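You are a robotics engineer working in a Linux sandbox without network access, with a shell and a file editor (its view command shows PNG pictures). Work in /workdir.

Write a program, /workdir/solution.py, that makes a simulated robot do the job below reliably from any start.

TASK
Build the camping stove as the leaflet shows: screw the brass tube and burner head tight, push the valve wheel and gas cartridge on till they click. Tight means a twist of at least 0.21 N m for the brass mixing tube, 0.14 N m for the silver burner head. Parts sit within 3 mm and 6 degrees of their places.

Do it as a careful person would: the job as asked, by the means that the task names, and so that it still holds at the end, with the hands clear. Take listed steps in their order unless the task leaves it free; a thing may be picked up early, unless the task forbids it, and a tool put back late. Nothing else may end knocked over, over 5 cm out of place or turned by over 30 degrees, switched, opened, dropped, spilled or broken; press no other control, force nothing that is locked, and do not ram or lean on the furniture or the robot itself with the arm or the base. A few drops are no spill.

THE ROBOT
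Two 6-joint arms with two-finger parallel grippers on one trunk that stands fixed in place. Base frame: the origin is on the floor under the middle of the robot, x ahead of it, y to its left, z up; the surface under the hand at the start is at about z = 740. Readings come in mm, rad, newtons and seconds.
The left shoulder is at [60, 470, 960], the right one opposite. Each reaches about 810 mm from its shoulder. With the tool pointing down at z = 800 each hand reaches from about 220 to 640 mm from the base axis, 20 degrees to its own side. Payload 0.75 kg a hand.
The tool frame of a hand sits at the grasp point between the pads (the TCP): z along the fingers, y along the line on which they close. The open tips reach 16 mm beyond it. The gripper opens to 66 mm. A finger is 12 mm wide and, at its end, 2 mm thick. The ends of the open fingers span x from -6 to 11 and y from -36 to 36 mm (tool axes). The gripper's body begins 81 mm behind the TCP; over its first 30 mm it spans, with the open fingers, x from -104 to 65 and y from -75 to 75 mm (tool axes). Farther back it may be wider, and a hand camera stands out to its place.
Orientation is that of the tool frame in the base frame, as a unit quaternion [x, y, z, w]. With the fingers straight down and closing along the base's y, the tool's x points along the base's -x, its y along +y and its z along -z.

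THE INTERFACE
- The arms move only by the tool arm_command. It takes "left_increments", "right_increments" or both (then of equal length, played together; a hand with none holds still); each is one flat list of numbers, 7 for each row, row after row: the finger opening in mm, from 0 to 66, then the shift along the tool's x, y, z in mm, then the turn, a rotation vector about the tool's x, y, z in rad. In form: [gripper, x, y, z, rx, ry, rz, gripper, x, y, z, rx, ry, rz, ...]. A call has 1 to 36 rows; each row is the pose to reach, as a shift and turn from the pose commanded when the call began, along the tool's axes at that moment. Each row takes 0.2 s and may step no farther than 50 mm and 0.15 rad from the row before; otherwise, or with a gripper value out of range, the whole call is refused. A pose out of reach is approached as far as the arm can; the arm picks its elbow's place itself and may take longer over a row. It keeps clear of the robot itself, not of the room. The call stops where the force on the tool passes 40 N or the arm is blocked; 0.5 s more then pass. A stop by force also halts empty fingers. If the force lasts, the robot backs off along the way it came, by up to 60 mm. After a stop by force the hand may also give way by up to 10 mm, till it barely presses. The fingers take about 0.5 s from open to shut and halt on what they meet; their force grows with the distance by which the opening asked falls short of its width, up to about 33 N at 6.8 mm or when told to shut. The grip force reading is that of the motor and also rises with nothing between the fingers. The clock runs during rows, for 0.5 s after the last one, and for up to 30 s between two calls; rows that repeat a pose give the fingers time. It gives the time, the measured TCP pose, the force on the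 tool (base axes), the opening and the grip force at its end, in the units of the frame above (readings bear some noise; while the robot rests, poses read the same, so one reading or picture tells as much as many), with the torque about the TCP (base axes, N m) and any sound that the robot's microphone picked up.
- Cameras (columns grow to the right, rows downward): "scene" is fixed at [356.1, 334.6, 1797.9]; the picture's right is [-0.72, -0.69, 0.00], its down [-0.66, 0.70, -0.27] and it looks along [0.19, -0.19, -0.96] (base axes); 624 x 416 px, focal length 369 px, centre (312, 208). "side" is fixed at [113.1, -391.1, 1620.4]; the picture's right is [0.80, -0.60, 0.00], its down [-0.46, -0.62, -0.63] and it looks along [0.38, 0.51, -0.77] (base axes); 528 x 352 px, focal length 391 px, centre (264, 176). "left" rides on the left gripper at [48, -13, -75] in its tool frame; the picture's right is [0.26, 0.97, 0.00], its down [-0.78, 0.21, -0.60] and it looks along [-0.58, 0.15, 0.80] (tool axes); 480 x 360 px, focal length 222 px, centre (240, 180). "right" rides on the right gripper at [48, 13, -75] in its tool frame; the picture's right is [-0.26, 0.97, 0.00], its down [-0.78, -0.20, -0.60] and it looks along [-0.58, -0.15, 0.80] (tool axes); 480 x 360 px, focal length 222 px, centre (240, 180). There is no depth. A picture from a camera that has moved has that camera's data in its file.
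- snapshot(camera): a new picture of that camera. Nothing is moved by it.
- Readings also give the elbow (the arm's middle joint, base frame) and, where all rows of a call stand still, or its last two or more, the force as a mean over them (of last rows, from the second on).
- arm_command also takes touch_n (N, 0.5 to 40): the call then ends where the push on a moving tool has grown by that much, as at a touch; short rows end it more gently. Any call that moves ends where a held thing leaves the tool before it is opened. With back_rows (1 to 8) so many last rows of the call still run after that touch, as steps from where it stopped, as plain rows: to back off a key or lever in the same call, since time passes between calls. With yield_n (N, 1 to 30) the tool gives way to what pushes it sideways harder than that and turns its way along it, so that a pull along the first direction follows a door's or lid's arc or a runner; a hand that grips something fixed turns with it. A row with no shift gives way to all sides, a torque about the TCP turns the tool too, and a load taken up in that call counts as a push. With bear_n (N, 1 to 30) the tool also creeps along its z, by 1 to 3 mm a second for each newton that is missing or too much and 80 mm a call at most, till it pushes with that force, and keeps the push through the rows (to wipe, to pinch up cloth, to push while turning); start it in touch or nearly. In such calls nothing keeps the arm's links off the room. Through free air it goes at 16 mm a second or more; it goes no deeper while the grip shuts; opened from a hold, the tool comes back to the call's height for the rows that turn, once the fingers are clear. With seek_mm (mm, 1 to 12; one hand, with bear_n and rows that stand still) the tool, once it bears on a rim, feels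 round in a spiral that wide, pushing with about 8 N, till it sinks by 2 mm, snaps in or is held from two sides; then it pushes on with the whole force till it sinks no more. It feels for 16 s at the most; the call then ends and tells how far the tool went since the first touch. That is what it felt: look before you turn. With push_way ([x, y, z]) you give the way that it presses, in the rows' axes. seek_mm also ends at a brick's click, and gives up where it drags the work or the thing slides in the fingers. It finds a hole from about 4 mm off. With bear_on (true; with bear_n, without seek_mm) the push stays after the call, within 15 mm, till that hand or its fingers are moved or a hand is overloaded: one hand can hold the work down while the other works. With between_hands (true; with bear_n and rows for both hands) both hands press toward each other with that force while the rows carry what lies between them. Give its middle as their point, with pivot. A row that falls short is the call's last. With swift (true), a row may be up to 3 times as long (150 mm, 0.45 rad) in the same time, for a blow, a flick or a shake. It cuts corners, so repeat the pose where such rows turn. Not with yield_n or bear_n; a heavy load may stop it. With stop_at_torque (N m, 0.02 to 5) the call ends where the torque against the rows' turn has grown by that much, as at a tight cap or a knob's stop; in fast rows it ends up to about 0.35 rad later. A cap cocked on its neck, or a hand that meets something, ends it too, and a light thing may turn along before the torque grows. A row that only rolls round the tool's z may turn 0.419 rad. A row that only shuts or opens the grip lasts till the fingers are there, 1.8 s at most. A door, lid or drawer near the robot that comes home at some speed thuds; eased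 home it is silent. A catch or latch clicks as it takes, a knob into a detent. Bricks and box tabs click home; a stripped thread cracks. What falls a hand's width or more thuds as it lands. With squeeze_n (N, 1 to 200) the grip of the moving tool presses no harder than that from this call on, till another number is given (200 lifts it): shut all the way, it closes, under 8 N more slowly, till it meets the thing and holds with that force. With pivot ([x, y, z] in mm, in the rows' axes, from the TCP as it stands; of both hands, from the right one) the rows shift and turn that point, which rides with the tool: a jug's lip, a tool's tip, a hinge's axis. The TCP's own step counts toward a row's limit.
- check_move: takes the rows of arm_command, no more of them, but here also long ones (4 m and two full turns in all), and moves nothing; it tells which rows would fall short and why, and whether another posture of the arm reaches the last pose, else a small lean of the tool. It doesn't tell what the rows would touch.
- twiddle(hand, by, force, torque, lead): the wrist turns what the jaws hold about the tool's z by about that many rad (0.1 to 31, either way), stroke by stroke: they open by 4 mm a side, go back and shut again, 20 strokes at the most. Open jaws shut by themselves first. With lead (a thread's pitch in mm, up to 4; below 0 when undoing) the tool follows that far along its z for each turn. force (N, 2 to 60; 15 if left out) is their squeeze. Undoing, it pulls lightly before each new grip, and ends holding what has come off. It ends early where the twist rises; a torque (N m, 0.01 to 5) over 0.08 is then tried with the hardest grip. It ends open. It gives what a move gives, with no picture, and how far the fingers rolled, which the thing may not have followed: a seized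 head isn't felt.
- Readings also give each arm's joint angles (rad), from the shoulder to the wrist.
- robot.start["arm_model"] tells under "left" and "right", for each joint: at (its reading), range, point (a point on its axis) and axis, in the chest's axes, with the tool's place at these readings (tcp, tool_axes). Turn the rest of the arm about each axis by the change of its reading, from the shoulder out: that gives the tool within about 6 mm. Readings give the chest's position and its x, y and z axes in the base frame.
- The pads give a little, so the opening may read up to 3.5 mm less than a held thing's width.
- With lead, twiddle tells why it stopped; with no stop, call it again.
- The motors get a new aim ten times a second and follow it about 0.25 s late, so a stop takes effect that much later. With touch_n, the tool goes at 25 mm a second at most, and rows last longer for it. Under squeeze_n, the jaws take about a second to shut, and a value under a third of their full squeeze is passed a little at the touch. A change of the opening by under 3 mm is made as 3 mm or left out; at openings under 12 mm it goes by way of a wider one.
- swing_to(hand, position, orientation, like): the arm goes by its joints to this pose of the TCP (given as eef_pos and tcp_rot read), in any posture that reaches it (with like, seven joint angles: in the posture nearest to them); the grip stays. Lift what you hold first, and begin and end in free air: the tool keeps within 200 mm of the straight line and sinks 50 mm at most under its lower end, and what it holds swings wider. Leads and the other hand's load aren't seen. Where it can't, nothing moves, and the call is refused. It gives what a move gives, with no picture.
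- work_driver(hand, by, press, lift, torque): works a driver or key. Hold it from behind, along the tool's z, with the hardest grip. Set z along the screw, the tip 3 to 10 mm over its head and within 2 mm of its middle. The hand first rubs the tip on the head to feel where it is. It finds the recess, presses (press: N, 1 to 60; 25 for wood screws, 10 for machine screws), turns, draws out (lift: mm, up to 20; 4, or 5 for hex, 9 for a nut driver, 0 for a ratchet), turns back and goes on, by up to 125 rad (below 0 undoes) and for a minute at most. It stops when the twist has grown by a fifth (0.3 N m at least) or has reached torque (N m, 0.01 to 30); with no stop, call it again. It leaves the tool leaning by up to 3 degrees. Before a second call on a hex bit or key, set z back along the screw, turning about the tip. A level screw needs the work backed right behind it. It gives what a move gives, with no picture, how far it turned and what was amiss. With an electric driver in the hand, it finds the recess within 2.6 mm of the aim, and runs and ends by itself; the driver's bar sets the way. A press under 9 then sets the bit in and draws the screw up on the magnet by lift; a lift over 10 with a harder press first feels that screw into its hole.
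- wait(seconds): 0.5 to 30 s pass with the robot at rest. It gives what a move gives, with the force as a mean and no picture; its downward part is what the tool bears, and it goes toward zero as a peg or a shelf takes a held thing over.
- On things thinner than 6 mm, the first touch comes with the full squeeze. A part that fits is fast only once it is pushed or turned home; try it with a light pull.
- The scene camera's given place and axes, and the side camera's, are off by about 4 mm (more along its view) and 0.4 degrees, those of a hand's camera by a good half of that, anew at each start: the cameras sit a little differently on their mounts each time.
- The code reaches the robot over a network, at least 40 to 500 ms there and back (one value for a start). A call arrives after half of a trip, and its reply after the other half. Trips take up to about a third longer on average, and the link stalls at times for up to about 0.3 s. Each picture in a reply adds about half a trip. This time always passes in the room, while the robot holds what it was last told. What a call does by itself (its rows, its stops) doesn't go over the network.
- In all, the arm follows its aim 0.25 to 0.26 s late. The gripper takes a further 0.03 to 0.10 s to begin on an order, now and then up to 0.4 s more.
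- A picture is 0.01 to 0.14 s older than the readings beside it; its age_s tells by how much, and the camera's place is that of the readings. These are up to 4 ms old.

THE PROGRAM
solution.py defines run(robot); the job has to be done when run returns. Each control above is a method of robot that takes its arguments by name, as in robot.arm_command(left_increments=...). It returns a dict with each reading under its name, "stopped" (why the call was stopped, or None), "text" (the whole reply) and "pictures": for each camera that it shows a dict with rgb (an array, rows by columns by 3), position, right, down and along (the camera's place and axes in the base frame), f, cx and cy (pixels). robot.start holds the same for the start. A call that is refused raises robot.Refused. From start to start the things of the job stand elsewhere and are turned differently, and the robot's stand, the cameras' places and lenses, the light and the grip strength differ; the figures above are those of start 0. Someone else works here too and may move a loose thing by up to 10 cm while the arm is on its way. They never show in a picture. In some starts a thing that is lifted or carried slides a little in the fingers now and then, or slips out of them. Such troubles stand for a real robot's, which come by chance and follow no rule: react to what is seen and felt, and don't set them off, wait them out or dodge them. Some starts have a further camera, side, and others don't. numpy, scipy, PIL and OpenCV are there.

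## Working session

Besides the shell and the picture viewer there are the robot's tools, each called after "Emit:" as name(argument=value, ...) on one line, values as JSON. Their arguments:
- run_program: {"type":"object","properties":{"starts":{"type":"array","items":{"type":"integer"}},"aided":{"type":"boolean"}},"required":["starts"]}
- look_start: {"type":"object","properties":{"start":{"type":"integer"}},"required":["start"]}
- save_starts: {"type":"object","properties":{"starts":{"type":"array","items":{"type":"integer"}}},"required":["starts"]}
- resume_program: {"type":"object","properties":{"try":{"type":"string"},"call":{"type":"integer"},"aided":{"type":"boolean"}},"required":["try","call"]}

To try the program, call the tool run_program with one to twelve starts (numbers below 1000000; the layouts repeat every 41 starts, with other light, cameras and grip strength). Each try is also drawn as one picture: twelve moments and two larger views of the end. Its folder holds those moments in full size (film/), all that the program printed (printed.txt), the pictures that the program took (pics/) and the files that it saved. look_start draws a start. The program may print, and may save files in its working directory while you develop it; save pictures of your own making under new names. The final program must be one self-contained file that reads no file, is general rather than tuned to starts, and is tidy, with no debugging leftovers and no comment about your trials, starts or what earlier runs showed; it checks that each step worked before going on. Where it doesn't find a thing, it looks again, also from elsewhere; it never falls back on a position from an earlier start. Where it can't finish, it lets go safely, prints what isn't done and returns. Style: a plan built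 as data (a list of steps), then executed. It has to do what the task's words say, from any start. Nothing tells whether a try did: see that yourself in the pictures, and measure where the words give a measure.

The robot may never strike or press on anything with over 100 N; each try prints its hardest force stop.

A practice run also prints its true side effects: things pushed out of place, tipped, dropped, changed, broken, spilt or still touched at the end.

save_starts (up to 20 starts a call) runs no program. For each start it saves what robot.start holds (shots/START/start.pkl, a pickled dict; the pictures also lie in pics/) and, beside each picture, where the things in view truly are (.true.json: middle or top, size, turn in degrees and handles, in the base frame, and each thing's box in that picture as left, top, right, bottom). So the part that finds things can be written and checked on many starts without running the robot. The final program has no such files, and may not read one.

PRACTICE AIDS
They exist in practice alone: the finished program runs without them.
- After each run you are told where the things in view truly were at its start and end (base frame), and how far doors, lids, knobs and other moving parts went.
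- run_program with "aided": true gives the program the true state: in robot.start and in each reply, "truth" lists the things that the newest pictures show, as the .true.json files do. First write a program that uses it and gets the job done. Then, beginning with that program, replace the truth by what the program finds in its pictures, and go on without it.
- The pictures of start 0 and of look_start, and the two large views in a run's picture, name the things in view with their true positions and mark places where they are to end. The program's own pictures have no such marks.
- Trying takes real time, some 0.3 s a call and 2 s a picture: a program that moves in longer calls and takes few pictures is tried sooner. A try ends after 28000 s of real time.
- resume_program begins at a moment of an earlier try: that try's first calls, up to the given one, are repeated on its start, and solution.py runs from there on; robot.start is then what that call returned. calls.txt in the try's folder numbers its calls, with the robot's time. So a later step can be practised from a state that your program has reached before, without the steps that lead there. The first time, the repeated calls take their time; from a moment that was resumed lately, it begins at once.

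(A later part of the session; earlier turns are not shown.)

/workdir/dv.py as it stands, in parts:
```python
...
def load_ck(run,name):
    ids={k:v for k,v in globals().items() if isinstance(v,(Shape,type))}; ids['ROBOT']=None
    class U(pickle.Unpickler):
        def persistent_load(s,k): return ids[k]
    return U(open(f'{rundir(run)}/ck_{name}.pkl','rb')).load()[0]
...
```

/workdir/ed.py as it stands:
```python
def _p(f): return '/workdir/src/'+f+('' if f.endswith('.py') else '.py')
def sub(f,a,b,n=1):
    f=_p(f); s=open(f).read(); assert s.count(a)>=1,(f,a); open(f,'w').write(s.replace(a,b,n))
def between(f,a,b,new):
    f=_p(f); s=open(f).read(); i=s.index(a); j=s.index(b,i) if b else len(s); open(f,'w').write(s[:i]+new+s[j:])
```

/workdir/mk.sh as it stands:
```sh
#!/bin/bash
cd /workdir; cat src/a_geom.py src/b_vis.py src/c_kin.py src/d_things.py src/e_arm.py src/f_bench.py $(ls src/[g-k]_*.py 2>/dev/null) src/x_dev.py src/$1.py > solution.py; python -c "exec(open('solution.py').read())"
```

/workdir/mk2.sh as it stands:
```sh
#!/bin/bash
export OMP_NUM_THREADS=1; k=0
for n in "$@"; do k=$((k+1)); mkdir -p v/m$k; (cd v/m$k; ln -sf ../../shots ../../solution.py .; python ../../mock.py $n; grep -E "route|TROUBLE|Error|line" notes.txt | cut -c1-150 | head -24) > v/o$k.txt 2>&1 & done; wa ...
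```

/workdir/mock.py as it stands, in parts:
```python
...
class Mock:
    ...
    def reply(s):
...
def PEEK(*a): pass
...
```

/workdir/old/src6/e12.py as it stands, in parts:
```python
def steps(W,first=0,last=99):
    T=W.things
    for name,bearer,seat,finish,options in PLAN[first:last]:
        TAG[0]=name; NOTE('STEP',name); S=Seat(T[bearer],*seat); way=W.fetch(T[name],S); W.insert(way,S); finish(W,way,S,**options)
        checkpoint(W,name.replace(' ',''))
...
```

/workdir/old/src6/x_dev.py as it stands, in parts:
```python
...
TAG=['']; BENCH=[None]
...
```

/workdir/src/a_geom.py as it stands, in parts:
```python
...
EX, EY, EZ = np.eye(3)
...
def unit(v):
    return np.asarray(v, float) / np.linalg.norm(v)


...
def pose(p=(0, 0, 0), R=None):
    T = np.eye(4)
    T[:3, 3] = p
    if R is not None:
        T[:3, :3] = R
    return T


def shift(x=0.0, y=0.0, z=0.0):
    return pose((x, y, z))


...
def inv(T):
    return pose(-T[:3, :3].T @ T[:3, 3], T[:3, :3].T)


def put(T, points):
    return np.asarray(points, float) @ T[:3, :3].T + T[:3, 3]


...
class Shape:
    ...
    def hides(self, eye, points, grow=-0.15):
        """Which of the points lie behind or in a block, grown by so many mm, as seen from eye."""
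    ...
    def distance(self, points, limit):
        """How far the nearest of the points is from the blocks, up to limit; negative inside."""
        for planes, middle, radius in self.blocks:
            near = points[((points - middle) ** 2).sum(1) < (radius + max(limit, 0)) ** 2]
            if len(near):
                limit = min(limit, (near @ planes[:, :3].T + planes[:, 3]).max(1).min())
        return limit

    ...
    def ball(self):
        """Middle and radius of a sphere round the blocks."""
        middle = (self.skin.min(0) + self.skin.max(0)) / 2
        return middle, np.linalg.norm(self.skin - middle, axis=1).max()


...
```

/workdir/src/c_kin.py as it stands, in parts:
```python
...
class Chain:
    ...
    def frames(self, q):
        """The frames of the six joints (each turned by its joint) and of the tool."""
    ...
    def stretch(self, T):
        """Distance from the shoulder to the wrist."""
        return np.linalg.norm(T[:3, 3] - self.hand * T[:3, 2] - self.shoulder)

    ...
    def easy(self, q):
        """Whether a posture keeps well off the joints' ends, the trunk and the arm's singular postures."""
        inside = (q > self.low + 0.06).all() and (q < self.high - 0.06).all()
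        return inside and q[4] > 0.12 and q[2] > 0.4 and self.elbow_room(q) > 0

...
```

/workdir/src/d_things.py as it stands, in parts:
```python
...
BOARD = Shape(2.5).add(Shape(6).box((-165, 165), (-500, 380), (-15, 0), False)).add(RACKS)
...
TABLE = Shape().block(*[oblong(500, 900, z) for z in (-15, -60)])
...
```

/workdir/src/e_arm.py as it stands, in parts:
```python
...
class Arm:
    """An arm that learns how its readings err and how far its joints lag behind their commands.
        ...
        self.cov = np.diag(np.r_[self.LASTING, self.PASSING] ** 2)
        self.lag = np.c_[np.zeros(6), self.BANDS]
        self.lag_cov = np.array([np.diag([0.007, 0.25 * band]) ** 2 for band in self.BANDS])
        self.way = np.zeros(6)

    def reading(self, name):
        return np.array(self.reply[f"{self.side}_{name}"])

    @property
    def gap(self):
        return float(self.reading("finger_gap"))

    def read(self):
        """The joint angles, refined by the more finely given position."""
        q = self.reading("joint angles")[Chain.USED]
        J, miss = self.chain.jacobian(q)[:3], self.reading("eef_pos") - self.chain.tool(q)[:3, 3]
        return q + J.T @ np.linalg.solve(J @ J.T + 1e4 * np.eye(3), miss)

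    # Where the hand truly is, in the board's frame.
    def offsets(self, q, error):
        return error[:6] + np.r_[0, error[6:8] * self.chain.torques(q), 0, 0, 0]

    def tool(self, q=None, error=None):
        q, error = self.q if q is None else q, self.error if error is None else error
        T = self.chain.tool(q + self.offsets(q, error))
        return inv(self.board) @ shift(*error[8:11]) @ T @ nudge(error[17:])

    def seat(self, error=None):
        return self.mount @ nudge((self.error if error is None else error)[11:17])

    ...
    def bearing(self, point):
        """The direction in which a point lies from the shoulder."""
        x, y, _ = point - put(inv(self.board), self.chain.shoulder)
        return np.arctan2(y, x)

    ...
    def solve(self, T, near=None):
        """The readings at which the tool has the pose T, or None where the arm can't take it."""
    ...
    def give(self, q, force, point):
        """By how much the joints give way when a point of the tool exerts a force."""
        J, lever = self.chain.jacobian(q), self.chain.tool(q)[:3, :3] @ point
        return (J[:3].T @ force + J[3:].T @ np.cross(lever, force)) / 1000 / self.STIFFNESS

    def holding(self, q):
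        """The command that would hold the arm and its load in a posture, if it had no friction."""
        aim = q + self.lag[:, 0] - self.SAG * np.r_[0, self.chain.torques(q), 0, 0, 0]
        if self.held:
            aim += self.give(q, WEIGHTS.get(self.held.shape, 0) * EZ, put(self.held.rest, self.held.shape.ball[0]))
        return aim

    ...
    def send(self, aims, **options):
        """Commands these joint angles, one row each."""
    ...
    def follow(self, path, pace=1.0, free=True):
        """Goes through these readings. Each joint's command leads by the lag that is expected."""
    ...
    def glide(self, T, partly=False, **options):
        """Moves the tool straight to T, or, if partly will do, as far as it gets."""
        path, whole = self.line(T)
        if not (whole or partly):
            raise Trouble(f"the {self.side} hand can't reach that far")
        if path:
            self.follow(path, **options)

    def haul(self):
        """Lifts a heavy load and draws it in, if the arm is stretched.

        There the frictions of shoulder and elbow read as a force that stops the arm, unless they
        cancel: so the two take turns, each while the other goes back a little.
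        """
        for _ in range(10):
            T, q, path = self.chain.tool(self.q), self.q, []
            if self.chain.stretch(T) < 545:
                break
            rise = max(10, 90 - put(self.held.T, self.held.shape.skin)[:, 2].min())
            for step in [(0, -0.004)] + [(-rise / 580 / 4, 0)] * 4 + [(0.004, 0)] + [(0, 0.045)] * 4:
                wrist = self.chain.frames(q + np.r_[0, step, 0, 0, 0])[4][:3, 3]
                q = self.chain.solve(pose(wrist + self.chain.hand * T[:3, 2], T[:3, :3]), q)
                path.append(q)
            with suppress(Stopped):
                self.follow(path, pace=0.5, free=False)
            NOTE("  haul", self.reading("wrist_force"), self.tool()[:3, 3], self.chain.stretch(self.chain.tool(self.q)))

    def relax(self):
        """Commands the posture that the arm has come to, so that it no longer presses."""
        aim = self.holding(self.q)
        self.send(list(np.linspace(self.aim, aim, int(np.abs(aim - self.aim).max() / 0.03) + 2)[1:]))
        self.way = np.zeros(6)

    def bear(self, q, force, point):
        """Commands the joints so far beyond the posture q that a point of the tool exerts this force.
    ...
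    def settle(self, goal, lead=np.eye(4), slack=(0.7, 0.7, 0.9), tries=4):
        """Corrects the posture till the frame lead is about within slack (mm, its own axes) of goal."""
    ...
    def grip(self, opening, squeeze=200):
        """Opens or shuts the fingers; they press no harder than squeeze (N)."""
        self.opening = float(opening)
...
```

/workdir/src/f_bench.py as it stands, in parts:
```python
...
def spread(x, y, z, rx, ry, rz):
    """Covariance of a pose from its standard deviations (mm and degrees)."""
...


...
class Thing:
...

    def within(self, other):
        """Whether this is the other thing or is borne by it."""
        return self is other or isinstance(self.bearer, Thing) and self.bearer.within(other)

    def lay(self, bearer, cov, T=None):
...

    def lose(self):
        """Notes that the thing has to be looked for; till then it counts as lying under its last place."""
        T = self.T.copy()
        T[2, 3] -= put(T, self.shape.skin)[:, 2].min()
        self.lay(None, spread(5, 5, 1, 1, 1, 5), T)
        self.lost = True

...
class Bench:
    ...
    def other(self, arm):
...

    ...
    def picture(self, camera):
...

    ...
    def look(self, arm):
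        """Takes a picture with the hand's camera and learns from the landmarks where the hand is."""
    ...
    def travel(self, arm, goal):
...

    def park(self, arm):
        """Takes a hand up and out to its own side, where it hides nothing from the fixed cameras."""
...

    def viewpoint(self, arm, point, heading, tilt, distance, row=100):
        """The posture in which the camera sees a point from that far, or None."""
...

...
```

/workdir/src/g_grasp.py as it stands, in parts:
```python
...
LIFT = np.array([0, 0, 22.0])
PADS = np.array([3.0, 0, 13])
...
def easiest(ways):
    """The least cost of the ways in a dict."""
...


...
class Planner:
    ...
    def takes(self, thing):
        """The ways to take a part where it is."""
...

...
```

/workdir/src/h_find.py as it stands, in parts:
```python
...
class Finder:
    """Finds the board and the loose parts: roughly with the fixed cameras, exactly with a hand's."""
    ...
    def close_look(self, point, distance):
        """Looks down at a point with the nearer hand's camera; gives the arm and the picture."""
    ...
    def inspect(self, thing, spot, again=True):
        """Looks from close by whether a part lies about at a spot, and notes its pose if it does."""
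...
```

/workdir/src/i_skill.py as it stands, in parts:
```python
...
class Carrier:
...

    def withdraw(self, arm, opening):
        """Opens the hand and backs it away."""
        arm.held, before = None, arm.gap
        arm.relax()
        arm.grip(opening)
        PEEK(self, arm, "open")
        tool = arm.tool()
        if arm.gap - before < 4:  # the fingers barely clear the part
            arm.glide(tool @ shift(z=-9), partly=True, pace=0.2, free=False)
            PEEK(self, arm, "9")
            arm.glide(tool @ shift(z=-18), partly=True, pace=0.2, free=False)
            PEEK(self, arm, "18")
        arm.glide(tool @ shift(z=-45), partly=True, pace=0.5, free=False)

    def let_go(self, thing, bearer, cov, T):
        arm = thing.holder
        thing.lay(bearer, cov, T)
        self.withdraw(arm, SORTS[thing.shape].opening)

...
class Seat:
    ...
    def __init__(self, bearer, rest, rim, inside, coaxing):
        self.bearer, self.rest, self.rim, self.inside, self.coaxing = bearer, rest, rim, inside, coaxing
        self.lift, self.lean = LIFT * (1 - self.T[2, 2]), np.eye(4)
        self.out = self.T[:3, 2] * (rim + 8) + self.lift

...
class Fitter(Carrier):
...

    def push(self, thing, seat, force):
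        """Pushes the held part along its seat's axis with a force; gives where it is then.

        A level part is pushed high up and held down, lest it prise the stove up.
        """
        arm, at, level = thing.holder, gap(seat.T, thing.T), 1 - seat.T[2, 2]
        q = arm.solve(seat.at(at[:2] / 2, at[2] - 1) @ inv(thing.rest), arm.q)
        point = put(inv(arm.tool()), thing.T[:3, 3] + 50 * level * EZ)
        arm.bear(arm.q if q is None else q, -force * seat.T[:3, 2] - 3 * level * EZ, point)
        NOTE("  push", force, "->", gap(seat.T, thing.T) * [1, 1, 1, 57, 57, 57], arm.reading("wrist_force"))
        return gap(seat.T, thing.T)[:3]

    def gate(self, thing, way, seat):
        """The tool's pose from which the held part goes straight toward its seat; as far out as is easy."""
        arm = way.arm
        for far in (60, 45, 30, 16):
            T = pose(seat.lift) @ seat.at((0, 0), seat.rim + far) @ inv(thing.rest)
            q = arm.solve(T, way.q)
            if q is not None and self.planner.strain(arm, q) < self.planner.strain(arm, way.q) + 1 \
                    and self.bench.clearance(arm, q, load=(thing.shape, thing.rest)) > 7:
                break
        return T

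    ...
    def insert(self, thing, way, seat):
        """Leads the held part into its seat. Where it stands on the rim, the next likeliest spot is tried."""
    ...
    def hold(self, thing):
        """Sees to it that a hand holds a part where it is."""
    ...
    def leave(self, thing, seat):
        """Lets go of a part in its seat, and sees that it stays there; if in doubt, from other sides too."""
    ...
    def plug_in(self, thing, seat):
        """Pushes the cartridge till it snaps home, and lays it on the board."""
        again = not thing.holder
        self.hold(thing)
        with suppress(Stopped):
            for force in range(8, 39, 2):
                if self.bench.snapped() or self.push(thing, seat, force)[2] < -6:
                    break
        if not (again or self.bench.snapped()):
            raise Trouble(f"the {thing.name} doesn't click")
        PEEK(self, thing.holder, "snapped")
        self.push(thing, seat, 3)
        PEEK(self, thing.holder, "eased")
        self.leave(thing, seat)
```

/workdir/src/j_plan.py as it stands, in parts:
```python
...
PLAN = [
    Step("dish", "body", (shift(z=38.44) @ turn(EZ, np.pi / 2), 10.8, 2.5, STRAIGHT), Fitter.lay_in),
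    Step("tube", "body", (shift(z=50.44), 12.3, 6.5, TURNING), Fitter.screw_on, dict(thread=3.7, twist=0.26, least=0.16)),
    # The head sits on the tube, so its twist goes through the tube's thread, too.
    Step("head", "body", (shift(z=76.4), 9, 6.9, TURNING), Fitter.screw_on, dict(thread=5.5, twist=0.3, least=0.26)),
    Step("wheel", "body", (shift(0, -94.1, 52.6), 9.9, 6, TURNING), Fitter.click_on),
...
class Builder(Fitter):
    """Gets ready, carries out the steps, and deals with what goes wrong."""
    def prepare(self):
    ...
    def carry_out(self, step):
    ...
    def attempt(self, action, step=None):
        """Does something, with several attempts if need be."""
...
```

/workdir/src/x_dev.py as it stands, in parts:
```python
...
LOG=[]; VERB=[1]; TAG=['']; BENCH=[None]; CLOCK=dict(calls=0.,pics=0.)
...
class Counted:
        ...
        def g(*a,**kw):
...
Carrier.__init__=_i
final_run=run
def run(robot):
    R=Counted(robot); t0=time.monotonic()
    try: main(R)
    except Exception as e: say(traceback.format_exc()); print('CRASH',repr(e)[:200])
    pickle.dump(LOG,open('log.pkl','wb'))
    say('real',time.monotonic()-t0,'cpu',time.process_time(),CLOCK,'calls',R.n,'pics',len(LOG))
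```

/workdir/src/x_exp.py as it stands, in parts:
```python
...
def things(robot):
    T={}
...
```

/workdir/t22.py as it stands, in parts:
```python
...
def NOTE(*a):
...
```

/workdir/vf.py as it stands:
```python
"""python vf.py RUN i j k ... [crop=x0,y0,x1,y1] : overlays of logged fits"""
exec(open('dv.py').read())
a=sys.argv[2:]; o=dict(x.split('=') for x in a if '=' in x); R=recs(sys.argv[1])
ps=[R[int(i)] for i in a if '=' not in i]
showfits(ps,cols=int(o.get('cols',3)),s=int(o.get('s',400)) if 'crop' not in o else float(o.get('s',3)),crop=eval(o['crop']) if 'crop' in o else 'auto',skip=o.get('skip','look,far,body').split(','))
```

```bash
cd /workdir && cat src/h_find.py; grep -nE "tube|STEP|TROUBLE|survey|found" runs/039_start513/notes.txt | sed 's/  */ /g' | cut -c1-140 | head -50
```

```text
# ---------------------------------------------------------------- finding things
STOVE = Shape(2.5).add(BOARD).add(BODY)
TONES = np.array([[1 / 3, 2, 0], [1 / 3, -2, -2], [1 / 3, 0, 2]], np.float32)  # brightness, redness, blueness

# How a part shows from afar: the radius of its core and of a ring of bare board round it, its
# height, and by how much the core's tones differ from the ring's, on a log scale.
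LOOKS = {
    DISH: (50, 76, 8, (-1.0, 0.25, 0.24)),
    TUBE: (10, 23, 10, (-0.45, 0.6, -1.2)),
    HEAD: (15, 28, 10, (0.3, 0.23, 0.14)),
    WHEEL: (9, 20, 12, (-0.5, 0.21, 0.19)),
    CARTRIDGE: (26, 70, 50, (0.05, -0.5, 0.85)),
    PETAL: (16, 42, 2, (-0.1, 0.6, -1.0)),
    POT_ARM: (6, 24, 2, (0.3, 0.2, 0.14)),
}


def lattice(x, y, z, step):
    """Points that fill the given spans of x and y, at one height."""
    return np.mgrid[x[0]:x[1] + step / 2:step, y[0]:y[1] + step / 2:step, z:z + 1][..., 0].transpose(1, 2, 0).astype(float)


def scan(picture, camera, shape, turns, spots):
    """Tries a shape on each spot in each turn; gives the best pose of each turn, the best of all first."""
    back, spots, found = inv(camera), spots.reshape(-1, 3), []
    for S in turns:
        fit = Fit(picture, shape, back @ pose(spots.mean(0)) @ S, np.eye(6))
        points, tangents = (values[::1 + fit.count // 400] for values in fit.visible())
        if len(points):
            pixels = picture.project(put(back, put(S, points) + spots[:, None]))
            score = picture.evidence(pixels.transpose(1, 2, 0), fit.linear(points, tangents)[1], 1.5).mean(0)
            found.append((score.max(), pose(spots[score.argmax()]) @ S))
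    return [T for _, T in sorted(found, key=lambda pair: -pair[0])]


class Finder:
    """Finds the board and the loose parts: roughly with the fixed cameras, exactly with a hand's."""

    def __init__(self, bench):
        self.bench, self.robot = bench, bench.robot
        self.fixed = [name for name in ("scene", "side") if name in self.robot.start["pictures"]]
        self.cameras = {}

    def arms(self, picture):
        """The arms, roughly, in the axes of a picture's camera."""
        shape, cube = Shape(), 50 * np.array(list(itertools.product((-1, 1), repeat=3)))
        for arm in self.bench.arms:
            frames = [inv(picture.given) @ F for F in arm.chain.frames(arm.q)]
            shape.add(hand_shape(66, 10), frames[6])
            for a, b in ((0, 2), (2, 4)):
                shape.block(frames[a][:3, 3] + cube, frames[b][:3, 3] + cube)
        return shape

    def fit_board(self, picture, T, doubt):
        """The camera's pose in the board's frame, from a guess of the board's pose in the camera; or None."""
        fit = Fit(picture, STOVE, T, doubt, [(self.arms(picture), np.eye(4), 5)]).search().refine()
        TRACE("board", None, fit)
        return inv(fit.T) if fit.support > 0.42 and fit.count > 150 else None

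    def find_board(self):
        """Looks for the board with one camera after another."""
        turns = [turn(EZ, yaw * DEG) for yaw in range(-20, 21, 2)]
        for name in self.fixed * 2 + ["left", "right"]:
            picture = self.bench.picture(name) if name in self.fixed else Picture(self.robot.start["pictures"][name])
            T = scan(picture, picture.given, STOVE, turns, lattice((300, 700), (-200, 400), 755, 8))[0]
            camera = self.fit_board(picture, inv(picture.given) @ T, spread(6, 6, 6, 0.5, 0.5, 1.2))
            if camera is not None:
                return self.bench.shift_board(picture.given @ inv(camera))
        raise Trouble("the board with the stove isn't to be seen")

    def overview(self, name, slid=3.0):
        """A fixed camera's picture and its pose in the board's frame; the board may have slid by some mm."""
        picture = self.bench.picture(name)
        if name in self.cameras:
            T, doubt = inv(self.cameras[name]), spread(slid, slid, 0.3, 0.03, 0.03, 0.15 * slid)
        else:
            T, doubt = inv(picture.given) @ self.bench.left.board, spread(9, 9, 8, 0.6, 0.6, 0.8)
        camera = self.fit_board(picture, T, doubt)
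        self.cameras[name] = inv(T) if camera is None else camera
        return picture, self.cameras[name]

    def blobs(self, picture, camera, thing):
        """The spots on and round the board that look like a part, each as (score, point)."""
        core, outer, height, tones = LOOKS[thing.shape]
        grid = lattice((-260, 260), (-620, 480), height, 2)
        pixels = picture.project(put(inv(camera), grid))
        image = np.log(picture.sample(pixels) + 8) @ TONES
        disc = cv2.getStructuringElement(cv2.MORPH_ELLIPSE, (core // 2 * 2 + 1,) * 2).astype(np.float32)
        middle, soft = cv2.filter2D(image, -1, disc / disc.sum()), cv2.GaussianBlur(image, (0, 0), 1)
        slack = np.array([0.25, 0.05, 0.05]) + 0.25 * np.abs(tones)
        score = np.mean([np.exp(-0.5 * (((middle - np.roll(soft, step, (0, 1)) - tones) / slack) ** 2).sum(2))
                         for step in np.rint(ring(outer / 2, 16)[:, :2]).astype(int)], 0)
        score = cv2.GaussianBlur(score * ((pixels > 0) & (pixels < picture.size)).all(2), (0, 0), 1 + core / 8)
        peaks = (score == cv2.dilate(score, np.ones((15, 15), np.uint8))) & (score > 0.12)
        points = grid[peaks]
        hidden = self.arms(picture).hides(np.zeros(3), put(inv(camera), points), 5)
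        for other in self.bench.things.values():
            if other is not thing and not other.lost and other.shape is not TABLE and other.bearer is None:
                back = inv(other.T)
                shape = RACKS if other.shape is BOARD else other.shape
                hidden |= shape.hides(put(back, camera[:3, 3]), put(back, points), 3)
        return list(zip(score[peaks][~hidden], points[~hidden] * [1, 1, 0]))

    def spots(self, thing, views):
        """Where a part seems to lie by some pictures, the likeliest spot first."""
        blobs, spots = [blob for view in views for blob in self.blobs(*view, thing)], []
        votes = [(sum(score for score, other in blobs if np.linalg.norm(other - point) < 15) + own, point)
                 for own, point in blobs]
        for _, point in sorted(votes, key=lambda vote: -vote[0]):
            if all(np.linalg.norm(point - other) > 20 for other in spots):
                spots.append(point)
        NOTE("spots", thing.name, *[np.r_[p[:2], v] for v, p in sorted(votes, key=lambda vote: -vote[0])[:4]])
        return spots

    def survey(self):
        """Sees with the fixed cameras where the loose round parts lie; gives the views."""
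        for arm in self.bench.arms:
            self.bench.park(arm)
        views, dish = [self.overview(name) for name in self.fixed], self.bench.things["dish"]
        for thing in self.bench.things.values():
            if thing.shape in (DISH, TUBE, HEAD, WHEEL) and thing.bearer is None:
                spots = self.spots(thing, views)
                covered = thing is not dish and np.linalg.norm(thing.spot - dish.spot) < 60
                if spots and (thing.lost or not covered and all(np.linalg.norm(spot - thing.spot) > 25 for spot in spots)):
                    thing.lay(None, spread(4, 4, 0.3, 0.2, 0.2, 1), pose(spots[0]))
        return views

    def close_look(self, point, distance):
        """Looks down at a point with the nearer hand's camera; gives the arm and the picture."""
        bench = self.bench
        for arm in sorted(bench.arms, key=lambda arm: arm.distance(point)):
            for tilt, heading in itertools.product((-0.4, -0.2, 0, 0.2, 0.4, 0.7), (0, 0.5, -0.5)):
                q = bench.viewpoint(arm, point, arm.bearing(point) + heading, tilt, distance, row=120)
                if q is not None and arm.chain.easy(q) and not arm.held:
                    bench.park(bench.other(arm))
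                    arm.opening = 66.0
                    bench.travel(arm, q)
                    return arm, bench.look(arm)
        return None, None

    def inspect(self, thing, spot, again=True):
        """Looks from close by whether a part lies about at a spot, and notes its pose if it does."""
        bench, sort, size = self.bench, SORTS[thing.shape], thing.shape.ball[1]
        before = [] if thing.lost else [thing.T]
        thing.lay(None, thing.cov, pose(spot) @ sort.rests[0])
        arm, picture = self.close_look(spot, 150 + 1.2 * size)
        if arm is None:
            return False
        reach = 14 + 0.55 * size
        fit, edge = None, max(abs(spot[0]) - 165, abs(spot[1] + 60) - 440) > -35
        # At the board's edge, a part may hang over it, or lie on the table; the dish may lie propped up.
        for height, tilt in [(0, 0)] + [(0, 8), (-15, 0)] * int(edge) + [(10, 12)] * (thing.shape is DISH):
            spots = spot + lattice((-reach, reach), (-reach, reach), height, 2 + size // 40)
            doubt = spread(1 + tilt / 4, 1 + tilt / 4, 0.2 + 0.05 * tilt ** 2, tilt, tilt, 3)
            best = max((bench.fit(arm, picture, thing, T, sort.doubt + carried(doubt, pose(R=T[:3, :3])))
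                        for T in scan(picture, arm.camera(), thing.shape, sort.rests, spots)[:4] + before),
                       key=lambda fit: fit.merit, default=None)
            TRACE(thing.name, arm, best) if best else None
            if best and best.count > 30 and best.support > (fit.support + 0.07 if fit else 0.42):
                fit = best
        if fit is None:
            return False
        thing.lay(None, fit.cov, arm.camera() @ fit.T)
        # What was off the middle of the view is looked at once more.
        return not again or np.linalg.norm(thing.spot - spot) < 25 or self.inspect(thing, thing.spot, False)

    def guesses(self, thing):
        """Spots at which to look for a part: by the fixed cameras, then by the hands' cameras."""
        last = [thing.spot] if thing.T[2, 3] > -100 else []
        self.survey()
        yield from [thing.spot] * int(thing.T[2, 3] > -100)
        yield from self.spots(thing, self.survey())[:2] + last
        for y in (-150, -400, 100, 300):
            arm, picture = self.close_look(np.array([0.0, y, 0]), 330)
            if arm:
                yield from self.spots(thing, [(picture, arm.camera())])[:2]

    def locate(self, thing):
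        """Finds a loose part."""
        for spot in self.guesses(thing):
            if self.inspect(thing, spot):
                return
        thing.lay(None, FIRM, shift(z=-500))
        thing.lost = True
        raise Trouble(f"the {thing.name} isn't to be found")
5:[19] spots tube [108. -46. 1.95] [108. -42. 1.92] [ 128. -356. 0.32]
56:[269] spots tube [108. -46. 1.94] [108. -38. 1.93] [ 80. -270. 0.42] [ 84. -266. 0.4]
60: l tube n217 sup0.81 z1.1 [-0.5 1.18 -0.11 0.09 -0.04 -0. ] #36
64:[292] spots tube [108. -46. 1.93] [108. -38. 1.92] [ 82. -274. 0.42] [ 84. -268. 0.4]
72:[331] spots tube [108. -46. 1.94] [108. -38. 1.92] [ 82. -272. 0.42] [ 84. -266. 0.41]
78:[352] STEP dish
82:[375] spots tube [108. -46. 1.95] [108. -38. 1.92] [ 82. -274. 0.42] [ 84. -266. 0.39]
128:CHECKPOINT tube call 170
129:[480] STEP tube
132:[490] spots tube [110. -46. 1.89] [108. -38. 1.86] [ 82. -272. 0.43] [ 84. -266. 0.4]
137:[490] spots tube [108. -46. 1.9] [108. -38. 1.86] [ 82. -272. 0.43] [ 84. -264. 0.41]
140:[490] spots tube [108. -46. 1.9] [108. -38. 1.86] [ 82. -272. 0.43] [ 84. -264. 0.41]
142: r tube n0 sup0.00 z0.0 [0. 0. 0. 0. 0. 0.] #60
144:[515] spots tube
146:[525] spots tube
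148:[550] spots tube
150:[555] spots tube
151:[555] TROUBLE the tube isn't to be found
152:CHECKPOINT tube+ call 193
153:[555] STEP tube
156:[564] spots tube [108. -44. 1.89] [108. -38. 1.85] [ 82. -274. 0.43] [ 84. -266. 0.4]
161:[564] spots tube [108. -46. 1.89] [108. -36. 1.85] [ 82. -274. 0.44] [ 84. -266. 0.41]
164:[564] spots tube [108. -46. 1.89] [108. -36. 1.85] [ 82. -274. 0.44] [ 84. -266. 0.41]
166: r tube n28 sup0.52 z0.7 [ 0.93 -0.03 0.02 0. 0. 0. ] #69
168:[589] spots tube
170:[599] spots tube
172:[623] spots tube
174:[628] spots tube
175:[628] TROUBLE the tube isn't to be found
176:CHECKPOINT tube++ call 215
177:[628] STEP tube
180:[638] spots tube [108. -46. 1.89] [108. -36. 1.85] [ 82. -272. 0.42] [ 84. -266. 0.41]
185:[638] spots tube [108. -44. 1.89] [108. -38. 1.86] [ 82. -272. 0.42] [ 84. -264. 0.4]
188:[638] spots tube [108. -44. 1.89] [108. -38. 1.86] [ 82. -272. 0.42] [ 84. -264. 0.4]
190: r tube n27 sup0.48 z0.4 [-0.47 0.24 -0.01 -0. -0. -0. ] #78
192:[663] spots tube
194:[673] spots tube
196:[699] spots tube
198:[704] spots tube
199:[704] TROUBLE the tube isn't to be found
200:CHECKPOINT tube+++ call 238
201:[704] STEP tube
204:[714] spots tube [108. -46. 1.89] [108. -36. 1.86] [ 82. -272. 0.42] [ 84. -266. 0.4]
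209:[714] spots tube [108. -44. 1.89] [108. -36. 1.86] [ 82. -272. 0.42] [ 84. -266. 0.4]
212:[714] spots tube [108. -44. 1.89] [108. -36. 1.86] [ 82. -272. 0.42] [ 84. -266. 0.4]
214: r tube n25 sup0.44 z0.3 [ 0.41 0.13 0.01 -0. 0. -0. ] #87
216:[740] spots tube
218:[750] spots tube
220:[776] spots tube
222:[781] spots tube
```

```bash
cd /workdir && sed -n '58,63p;130,143p' runs/039_start513/notes.txt | sed 's/  */ /g' | cut -c1-140; python vf.py 039_start513 36 58 59 60 s=1 cols=2
```

```text
[269] spots wheel [ -34. -190. 1.91] [ -34. -186. 1.76] [ 54. -396. 0.36] [ 70. -422. 0.35]
 l look n95 sup0.87 z1.7 [-1.49 -0.4 -1.06 -0.13 -0.1 0.13] #36
 l tube n217 sup0.81 z1.1 [-0.5 1.18 -0.11 0.09 -0.04 -0. ] #36
 - board n892 sup0.81 z0.1 [ 0.01 -0. 0.01 -0. -0. 0.01] #37
 - board n371 sup0.67 z0.1 [ 0.02 0.02 -0.02 0. 0. -0.04] #38
[292] spots dish [ 28. -434. 1.49] [ 28. -430. 1.44]
 - board n890 sup0.75 z0.4 [-0.53 0.04 0.08 -0. -0. -0.08] #56
 - board n372 sup0.67 z0.1 [-0.12 -0.11 0.01 -0. -0. -0.02] #57
[490] spots tube [110. -46. 1.89] [108. -38. 1.86] [ 82. -272. 0.43] [ 84. -266. 0.4]
[490] spots head [ -6. -314. 1.95] [ -4. -312. 1.87]
[490] spots wheel [ -34. -190. 1.91] [ -34. -186. 1.76]
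 - board n891 sup0.75 z0.3 [-0.05 0. 0.07 -0. -0. -0.01] #58
 - board n372 sup0.67 z0.1 [ 0. 0.03 0.01 -0. -0. -0. ] #59
[490] spots tube [108. -46. 1.9] [108. -38. 1.86] [ 82. -272. 0.43] [ 84. -264. 0.41]
[490] spots head [ -6. -314. 1.94] [ -4. -312. 1.86]
[490] spots wheel [ -34. -190. 1.92] [ -34. -186. 1.79]
[490] spots tube [108. -46. 1.9] [108. -38. 1.86] [ 82. -272. 0.43] [ 84. -264. 0.41]
 r look n15 sup0.88 z1.2 [ 0.01 0.31 0.14 -0.06 0. -0.1 ] #60
 r tube n0 sup0.00 z0.0 [0. 0. 0. 0. 0. 0.] #60
 r look n154 sup0.75 z0.8 [-0.06 -0.06 0.25 0.04 0.1 -0. ] #61
```

View /workdir/v/a.png

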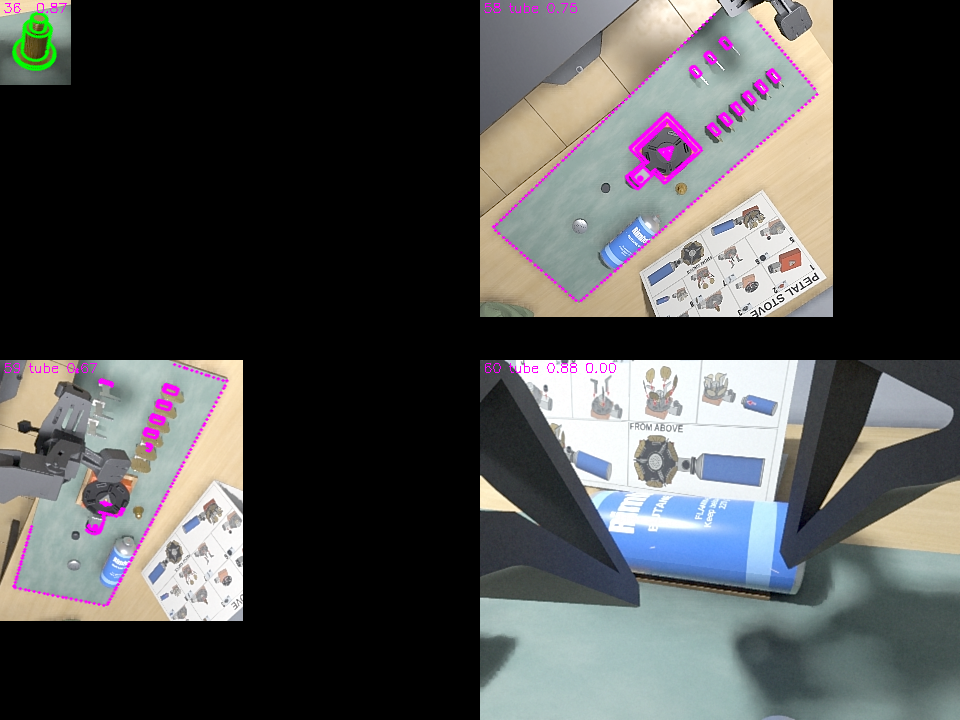

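```bash
cd /workdir && for n in 3 6 21; do grep -E "TROUBLE|STEP|aside" v/all/notes_$n.txt | tail -4 | cut -c1-120; grep -A30 Traceback v/all/notes_$n.txt | grep -vE "^ *\^|File" | tail -9 | cut -c1-150; done; cat dv.py; cat mock.py
```

```text
[294] STEP dish
[391] STEP tube
Traceback (most recent call last):
AssertionError

real 21.528445468000427 cpu 10.48400947 {'calls': 1.4911380360135809, 'pics': 0.0} calls 108 pics 0
[333] STEP dish
[425] STEP tube
[542] STEP head
Traceback (most recent call last):
AssertionError

real 18.8750574509977 cpu 19.020478162 {'calls': 1.104968624014873, 'pics': 0.0} calls 159 pics 0
[322] STEP dish
[430] STEP tube
Traceback (most recent call last):
AssertionError

real 14.64114540200535 cpu 14.293475716 {'calls': 0.8930601529791602, 'pics': 0.0} calls 114 pics 0
"""offline helpers, second generation"""
import json, pickle, glob, sys, time
for f in sorted(glob.glob('/workdir/src/[a-k]_*.py')): exec(open(f).read())
_s=open('/workdir/dev.py').read(); exec(_s[_s.index('def loadpic'):_s.index('def fitpix')])
_s=open('/workdir/ba.py').read(); exec(_s[_s.index('MOUNT='):])
np.set_printoptions(precision=2,suppress=True,linewidth=170)
def TRACE(*a): pass
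def rundir(run): return sorted(glob.glob(f'/workdir/runs/{run}*'))[-1]
def recs(run,tags=None):
    out=[]
    for i,r in enumerate(pickle.load(open(rundir(run)+'/log.pkl','rb'))):
        if tags is None or any(r['tag'].startswith(t) for t in tags):
            h,w=r['rgb'].shape[:2]
            p=Picture(dict(rgb=r['rgb'],f=r['f'],cx=w/2,cy=h/2,right=EX,down=EY,along=EZ,position=(0,0,0))); p.__dict__.update({k:v for k,v in r.items() if k not in('rgb','f')}); p.i=i; out.append(p)
    return out
def hands(p): return [(finger_shape(round(p.gap)),inv(p.cam)@p.tool,2.5)]
def label(im,t): cv2.putText(im,t,(3,12),0,.45,(255,0,255),1); return im
def showfits(ps,cols=4,s=400,crop='auto',out='/workdir/v/a.png',skip=('look',),gamma=.7):
    ims=[]
    for p in ps:
        sets=[(f[2],COL[i%5]) for i,f in enumerate(p.fits) if f[0] not in skip and len(f[2])]
        ims.append(label(draw(p,sets,s,crop if sets else None,gamma=gamma),f'{p.i} {p.tag} '+' '.join(f'{f[3]:.2f}' for f in p.fits)))
    tile(ims,cols,out)
def load_ck(run,name):
    ids={k:v for k,v in globals().items() if isinstance(v,(Shape,type))}; ids['ROBOT']=None
    class U(pickle.Unpickler):
        def persistent_load(s,k): return ids[k]
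    return U(open(f'{rundir(run)}/ck_{name}.pkl','rb')).load()[0]
def NOTE(*a): pass
"""kinematic stand-in for smoke tests: python mock.py START"""
import json,sys
exec(open('solution.py').read())
class Mock:
    class Refused(Exception): pass
    def __init__(s,n):
        s.start=pickle.load(open(f'shots/{n}/start.pkl','rb')); T=json.load(open(f'shots/{n}/pics/000_scene.true.json'))['things']
        names={t['name'] for t in T}
        s.start['truth']=T+[t for t in json.load(open(f'shots/{n}/pics/000_side.true.json'))['things'] if t['name'] not in names]
        s.C={k:Chain(s.start,k) for k in('left','right')}; s.r=dict(s.start); s.r['text']=''; s.calls=s.pics=0
        s.q={k:np.array(s.start[k+'_joint angles'])[Chain.USED] for k in s.C}; s.g={k:66 for k in s.C}
    def reply(s):
        s.r=dict(s.r); s.calls+=1
        for k,C in s.C.items():
            s.r[k+'_joint angles']=np.insert(s.q[k],2,0); s.r[k+'_eef_pos']=C.tool(s.q[k])[:3,3]
            g=s.g[k]; B=BENCH[0]; a=B.left if k=='left' else B.right
            for t in B.things.values():
                if t.shape in SORTS and (t is a.held or t.shape.distance(put(inv(t.T)@a.tool(s.q[k]),[[3,0,10],[3,0,0]]),5)<2.5): g=max(g,SORTS[t.shape].width-1.2)
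            if g<2 and TAG[0]=="": g=26
            s.r[k+'_finger_gap']=g
        return s.r
    def arm_command(s,**kw):
        for k,C in s.C.items():
            if k+'_increments' in kw:
                rows=np.array(kw[k+'_increments']).reshape(-1,7); T0=P=C.tool(s.q[k]); assert len(rows)<=36
                for r in rows:
                    T=T0@nudge(r[1:]); d=gap(P,T); assert np.linalg.norm(d[:3])<50 and np.linalg.norm(d[3:])<.15,d
                    s.q[k]=C.solve(T,s.q[k]); P=T; s.g[k]=r[0]; s.r['time_s']+=.2
                    assert (s.q[k]>C.low).all() and (s.q[k]<C.high).all(),s.q[k]
        s.r['time_s']+=.5; return s.reply()
    def snapshot(s,camera): s.pics+=1; return s.start
    def wait(s,**k): return s.reply()
    twiddle=swing_to=wait
def _look(s,arm):
    s.robot._r.pics+=1; p=type('P',(),{})(); p.located=True; return p
Bench.look=_look; Bench.measure=lambda s,*a,**k:True; Arm.BANDS=Arm.BANDS*1e-3
def checkpoint(*a): pass
Carrier.check_hold=lambda *a:None
Bench.fit=lambda *a,**k:type('F',(),dict(merit=0,support=0))()
def _sf(s,arm,p,thing,seat): return np.array([0,0,0,0,.08*(TAG[0]=='review' and not hasattr(thing,'redone') and thing.name[-1] in os.environ.get('REDO','')),0])
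_h=Fitter.hold
def _hold(s,t):
    if not t.holder: t.redone=1
    _h(s,t)
Fitter.hold=_hold
import os
def PEEK(*a): pass
Arm.SAG=0; WEIGHTS.clear()
Fitter.seat_fit=_sf
def TRACE(*a): pass
def tr(F): return {t['name'].split()[-1]:t for t in F.robot.start['truth']}
def fb(F): c=tr(F)['board']['centre']; F.true=shift(c[0],c[1]+60,755); F.bench.shift_board(F.true); F.cameras['scene']=inv(F.true)
def sv(F):
    for a in F.bench.arms: F.bench.park(a)
    for n in('dish','tube','head','wheel'):
        t=tr(F)[n]; th=F.bench.things[n]
        if th.lost: th.lay(None,LYING,inv(F.true)@shift(*t['centre'][:2],755)@turn(EZ,(t['yaw']+180)*DEG))
def loc(F,th): sv(F); assert F.close_look(th.T[:3,3]*[1,1,0],150+1.2*th.shape.ball[1])[0]
def ov(F,name,slid=0):
    a=F.bench.left; v=a.chain.tool(a.q)[:3,3]-put(F.true,(165,-500,0)); an=np.arctan2(v[1],v[0])-np.arctan2(790,-260)
    p=type('P',(),{})(); p.given=np.eye(4); return p,inv(F.true@shift(165,-500)@turn(EZ,an)@shift(-165,500))
Finder.find_board=fb; Finder.survey=sv; Finder.locate=loc; Finder.overview=ov
Bench.snapped=lambda s:np.random.rand()<.3 or getattr(s,'sn',0)
_sn=Bench.snapped
def sn(s): s.sn=_sn(s); return s.sn
Bench.snapped=sn
def li(s): s.sn=0
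Bench.listen=li; Fitter.twist=lambda s,a:.4
if __name__=='__main__':
  for n in sys.argv[1:]:
    m=Mock(int(n)); t0=time.time(); run(m); print('start',n,'calls',m.calls,'pics',m.pics,'robot s',round(m.r['time_s']),'cpu',round(time.time()-t0))
```

```bash
cd /workdir && cp -r src old/src11 && python - <<'EOF'
from ed import *
between('src/h_find.py','    def close_look(','    def inspect(','''    def close_look(self, point, distance):
        """Looks down at a point, in plain sight, with a free hand's camera; gives the arm and the picture."""
        bench = self.bench
        arms = sorted((arm for arm in bench.arms if not arm.held), key=lambda arm: arm.distance(point))
        others = [thing for thing in bench.things.values()
                  if thing.shape not in (TABLE, BOARD) and np.linalg.norm(thing.spot - point) > 20]
        for farther, arm, tilt, heading in itertools.product(
                (0, 40, 80, 130), arms, (-0.4, -0.2, 0, 0.2, 0.4, 0.7), (0, 0.5, -0.5, 1, -1)):
            q = bench.viewpoint(arm, point, arm.bearing(point) + heading, tilt, distance + farther, row=120)
            if q is None or not arm.chain.easy(q):
                continue
            ends = np.array([(arm.tool(q) @ arm.seat())[:3, 3], point + 8 * EZ])
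            if not any(thing.shape.hides(*np.split(put(inv(thing.T), ends), 2), 0).any() for thing in others):
                bench.park(bench.other(arm))
                arm.opening = 66.0
                bench.travel(arm, q)
                return arm, bench.look(arm)
        return None, None

''')
EOF
grep -n "def hides" -A16 src/a_geom.py; cat > t40.py <<'EOF'
from dv import *
W=load_ck('039_start513','tube'); B=W.bench; t=B.things['tube']
B.park=lambda a:None; B.travel=lambda a,q:print(a.side,q,(a.tool(q)@a.seat())[:3,3]); B.look=lambda a:None
t0=time.time(); W.finder.close_look(t.spot,150+1.2*t.shape.ball[1]); print(time.time()-t0,t.spot)
print(easiest(W.planner.takes(t)))
EOF
python t40.py
```

```text
182:    def hides(self, eye, points, grow=-0.15):
183-        """Which of the points lie behind or in a block, grown by so many mm, as seen from eye."""
184-        hidden = np.zeros(len(points), bool)
185-        rays = points - eye
186-        lengths = np.linalg.norm(rays, axis=1)
187-        for planes, middle, radius in self.blocks:
188-            radius += 2 * abs(grow)
189-            along = rays @ (middle - eye) / lengths
190-            near = np.flatnonzero(~hidden & ((middle - eye) @ (middle - eye) - along ** 2 < radius ** 2))
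191-            if not len(near):
192-                continue
193-            start = planes[:, :3] @ eye + planes[:, 3] - grow
194-            slope = rays[near] @ planes[:, :3].T
195-            slope[np.abs(slope) < 1e-9] = 1e-9
196-            t = -start / slope
197-            enter = np.where(slope < 0, t, 0).max(1).clip(0)
198-            hidden[near] = enter < np.where(slope > 0, t, 1).min(1).clip(None, 1)
0.028962135314941406 [110.45 -47.89   0.  ]
3.5568233790577386Traceback (most recent call last):
  File "<stdin>", line 2, in <module>
  File "/workdir/ed.py", line 5, in between
    f=_p(f); s=open(f).read(); i=s.index(a); j=s.index(b,i) if b else len(s); open(f,'w').write(s[:i]+new+s[j:])
               ~~~~^^^
FileNotFoundError: [Errno 2] No such file or directory: '/workdir/src/src/h_find.py'
```

```bash
cd /workdir && cat ed.py && python - <<'EOF'
from ed import *
between('h_find','    def close_look(','    def inspect(','''    def close_look(self, point, distance):
        """Looks down at a point, in plain sight, with a free hand's camera; gives the arm and the picture."""
        bench = self.bench
        arms = sorted((arm for arm in bench.arms if not arm.held), key=lambda arm: arm.distance(point))
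        others = [(thing.shape, inv(thing.T)) for thing in bench.things.values()
                  if thing.shape not in (TABLE, BOARD) and np.linalg.norm(thing.spot - point) > 20]
        for farther, arm, tilt, heading in itertools.product(
                (0, 40, 80, 130), arms, (-0.4, -0.2, 0, 0.2, 0.4, 0.7), (0, 0.5, -0.5, 1, -1)):
            q = bench.viewpoint(arm, point, arm.bearing(point) + heading, tilt, distance + farther, row=120)
            if q is None or not arm.chain.easy(q):
                continue
            eye = (arm.tool(q) @ arm.seat())[:3, 3]
            if not any(shape.hides(put(back, eye), put(back, [point + 8 * EZ]))[0] for shape, back in others):
                bench.park(bench.other(arm))
                arm.opening = 66.0
                bench.travel(arm, q)
                return arm, bench.look(arm)
        return None, None

''')
EOF
python t40.py
```

```text
def _p(f): return '/workdir/src/'+f+('' if f.endswith('.py') else '.py')
def sub(f,a,b,n=1):
    f=_p(f); s=open(f).read(); assert s.count(a)>=1,(f,a); open(f,'w').write(s.replace(a,b,n))
def between(f,a,b,new):
    f=_p(f); s=open(f).read(); i=s.index(a); j=s.index(b,i) if b else len(s); open(f,'w').write(s[:i]+new+s[j:])
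left [0.57 1.01 0.57 0.01 1.4  0.01] [  6.93   8.64 183.87]
0.03805875778198242 [110.45 -47.89   0.  ]
3.5568233790577386
```

```bash
cd /workdir && python - <<'EOF'
from ed import *
between('e_arm','    def haul(self):','    def relax(self):','''    def flex(self, shoulder, elbow):
        """Turns these two joints by so much, while the tool keeps its orientation."""
        T, path = self.chain.tool(self.q), [self.q]
        for share in (0.25, 0.5, 0.75, 1):
            wrist = self.chain.frames(self.q + share * np.array([0, shoulder, elbow, 0, 0, 0]))[4][:3, 3]
            path.append(self.chain.solve(pose(wrist + self.chain.hand * T[:3, 2], T[:3, :3]), path[-1]))
        with suppress(Stopped):
            self.follow(path[1:], pace=0.5)
        NOTE("  flex", shoulder, elbow, self.reading("wrist_force"), self.tool()[:3, 3], self.chain.stretch(self.chain.tool(self.q)))

    def haul(self):
        """Lifts a heavy load and draws it in, if the arm is stretched.

        There the frictions of shoulder and elbow read as a force that stops the arm, unless they
        cancel: so the two take turns, each while the other creeps the same way up or down.
        """
        for _ in range(8):
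            if self.chain.stretch(self.chain.tool(self.q)) < 545:
                break
            self.flex(0, -0.008)
            self.flex(-max(5, 90 - self.held.height) / 600, -0.012)
            if self.held.height > 50:
                self.flex(0.005, 0)
                self.flex(0.01, min(0.2, (self.held.height - 35) / 300))

''')
sub('f_bench','''    def within(self, other):''','''    @property
    def height(self):
        """How far the thing's lowest point is above the board."""
        return put(self.T, self.shape.skin)[:, 2].min()

    def within(self, other):''')
sub('f_bench','''        T = self.T.copy()
        T[2, 3] -= put(T, self.shape.skin)[:, 2].min()
        self.lay(None, spread(5, 5, 1, 1, 1, 5), T)
''','''        self.lay(None, spread(5, 5, 1, 1, 1, 5), shift(z=-self.height) @ self.T)
''')
between('i_skill','    def withdraw(self, arm, opening):','    def let_go(','''    def withdraw(self, arm, opening):
        """Opens the hand and backs it away; off the cartridge, which it barely clears, squarely and in short steps."""
        arm.held, before = None, arm.gap
        arm.relax()
        arm.grip(opening)
        PEEK(self, arm, "open")
        tool = arm.tool()
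        if before > 62 and self.things["cartridge"].shape.distance(put(inv(self.things["cartridge"].T), tool[None, :3, 3]), 5) < 5:
            axis = self.things["cartridge"].T[:3, 2]
            away, start = unit(axis * (axis @ tool[:3, 2]) - tool[:3, 2]), tool
            for far in range(3, 31, 3):
                tool = pose(away * far) @ start
                arm.settle(tool, slack=(1.5, 0.4, 1.5), tries=3)
                NOTE("  step", far, gap(tool, arm.tool()) * [1, 1, 1, 57, 57, 57], arm.heard)
                PEEK(self, arm, far) if far % 9 == 0 else None
        arm.glide(tool @ shift(z=-45), partly=True, pace=0.5, free=False)

''')
between('i_skill','    def push(self, thing, seat, force):','    def gate(','''    def push(self, thing, seat, force):
        """Pushes the held part along its seat's axis with a force; gives where it is then.

        A level part is held down as well, the more so if it rises, lest it prise the stove up.
        """
        arm, at, level = thing.holder, gap(seat.T, thing.T), 1 - seat.T[2, 2]
        q = arm.solve(seat.at(at[:2] / 2, at[2] - 1) @ inv(thing.rest), arm.q)
        point = put(thing.rest, put(inv(thing.rest), PADS) * EZ)
        seat.down = np.clip(seat.down + 0.8 * (at[1] - 1.2), 3, 14) * (level > 0.5)
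        arm.bear(arm.q if q is None else q, -force * seat.T[:3, 2] - seat.down * EZ, point)
        NOTE("  push", force, seat.down, "->", gap(seat.T, thing.T) * [1, 1, 1, 57, 57, 57], arm.reading("wrist_force"), arm.reading("moment"))
        return gap(seat.T, thing.T)[:3]

''')
sub('i_skill','self.lift, self.lean = LIFT * (1 - self.T[2, 2]), np.eye(4)','self.lift, self.lean, self.down = LIFT * (1 - self.T[2, 2]), np.eye(4), 0.0')
sub('x_dev',"final_run=run\n","""SENT=[]; _send=Arm.send
def _s(s,aims,**k):
    try: _send(s,aims,**k)
    finally: SENT.append(dict(tag=TAG[0],side=s.side,q=s.q,aim=aims[-1],F=s.reading('wrist_force'),M=s.reading('moment'),held=s.held and s.held.name,stop=s.reply['stopped'],t=s.reply['time_s'],hold=s.holding(s.q),band=s.lag[:,1].copy()))
Arm.send=_s
final_run=run
""")
sub('x_dev',"    pickle.dump(LOG,open('log.pkl','wb'))","    pickle.dump(LOG,open('log.pkl','wb')); pickle.dump(SENT,open('sent.pkl','wb'))")
EOF
cat > src/e19.py <<'EOF'
def main(robot):
    Builder.make_room=lambda s:None
    loc=Finder.locate; Finder.locate=lambda s,t:None
    W=Builder(robot); B=W.bench; W.prepare(); Finder.locate=loc
    step=PLAN[-1]; th=W.things['cartridge']
    W.attempt(lambda:W.carry_out(step),step)
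    for k in range(2):
        NOTE('AGAIN',k); seat=W.seat(step)
        def again():
            W.hold(th); arm=th.holder
            if k==1:
                try:
                    for F in (8,14,18,22,26):
                        if W.push(th,seat,F)[1]>5: break
                    else:
                        q=arm.solve(seat.at((0,0),-1)@inv(th.rest),arm.q); g=arm.give(q,-34*seat.T[:3,2]-seat.down*EZ,PADS*0); aim=arm.holding(q)+g+g.clip(-arm.lag[:,1],arm.lag[:,1])
                        NOTE('shove',np.linalg.norm(gap(arm.chain.tool(arm.q),arm.chain.tool(aim))[:3]))
                        arm.send(arm.between(arm.aim,aim)); NOTE('shoved',gap(seat.T,th.T)*[1,1,1,57,57,57],arm.reading('wrist_force'))
                except Stopped as t: NOTE('EXP',t,gap(seat.T,th.T)*[1,1,1,57,57,57],arm.reading('wrist_force'))
                PEEK(W,arm,'hard')
            W.push(th,seat,3); W.push(th,seat,1); W.leave(th,seat)
        try: again()
        except Trouble as t: NOTE('TROUBLE',t); break
EOF
python - <<'EOF'
import sys; sys.path.insert(0,'/workdir')
from ed import *
sub('i_skill','''        self.push(thing, seat, 3)
        PEEK(self, thing.holder, "eased")''','''        for force in (3, 1):
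            self.push(thing, seat, force)
        PEEK(self, thing.holder, "eased")''')
EOF
./mk.sh e19 && ./mk2.sh 5 19 | cut -c1-150; grep -E "flex|step" v/m1/notes.txt | head -16 | cut -c1-130
```

```text
Trying again: the cartridge doesn't click.
start 5 calls 157 pics 32 robot s 437 cpu 16
[341] TROUBLE the cartridge doesn't click
start 19 calls 112 pics 29 robot s 311 cpu 12
[309]   flex 0 -0.01 [-0.5 -0.3 -0.3] [ 109.03 -265.63   45.67] 586.64
[312]   flex -0.15 -0.01 [-0.5 -0.3 -0.3] [ 105.01 -267.45  135.02] 587.57
[313]   flex 0.0 0 [-0.5 -0.3 -0.3] [ 105.37 -267.26  132.13] 587.59
[316]   flex 0.01 0.18 [-0.5 -0.3 -0.3] [  95.65 -271.7    74.06] 572.13
[317]   flex 0 -0.01 [-0.5 -0.3 -0.3] [  96.34 -271.37   76.44] 572.97
[319]   flex -0.1 -0.01 [-0.5 -0.3 -0.3] [  92.84 -272.93  134.34] 574.22
[320]   flex 0.0 0 [-0.5 -0.3 -0.3] [  93.2  -272.72  131.48] 574.26
[323]   flex 0.01 0.18 [-0.5 -0.3 -0.3] [  80.07 -278.74   75.2 ] 555.07
[324]   flex 0 -0.01 [-0.5 -0.3 -0.3] [  80.92 -278.34   77.53] 556.08
[326]   flex -0.09 -0.01 [-0.5 -0.3 -0.3] [  77.76 -279.74  132.76] 557.6
[327]   flex 0.0 0 [-0.5 -0.3 -0.3] [  78.12 -279.54  130.  ] 557.65
[329]   flex 0.01 0.17 [-0.5 -0.3 -0.3] [  62.07 -286.92   76.54] 535.36
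[359]   step 3 [ 0.47  0.13  2.62 -0.02 -0.29  0.04] 
[360]   step 6 [-0.08  0.01  0.4  -0.52 -0.1  -0.07] 
[361]   step 9 [-0.6  -0.06  1.56 -0.38  0.24 -0.1 ] 
[362]   step 12 [-0.47  0.01  0.66 -0.76  0.41 -0.06] 
```

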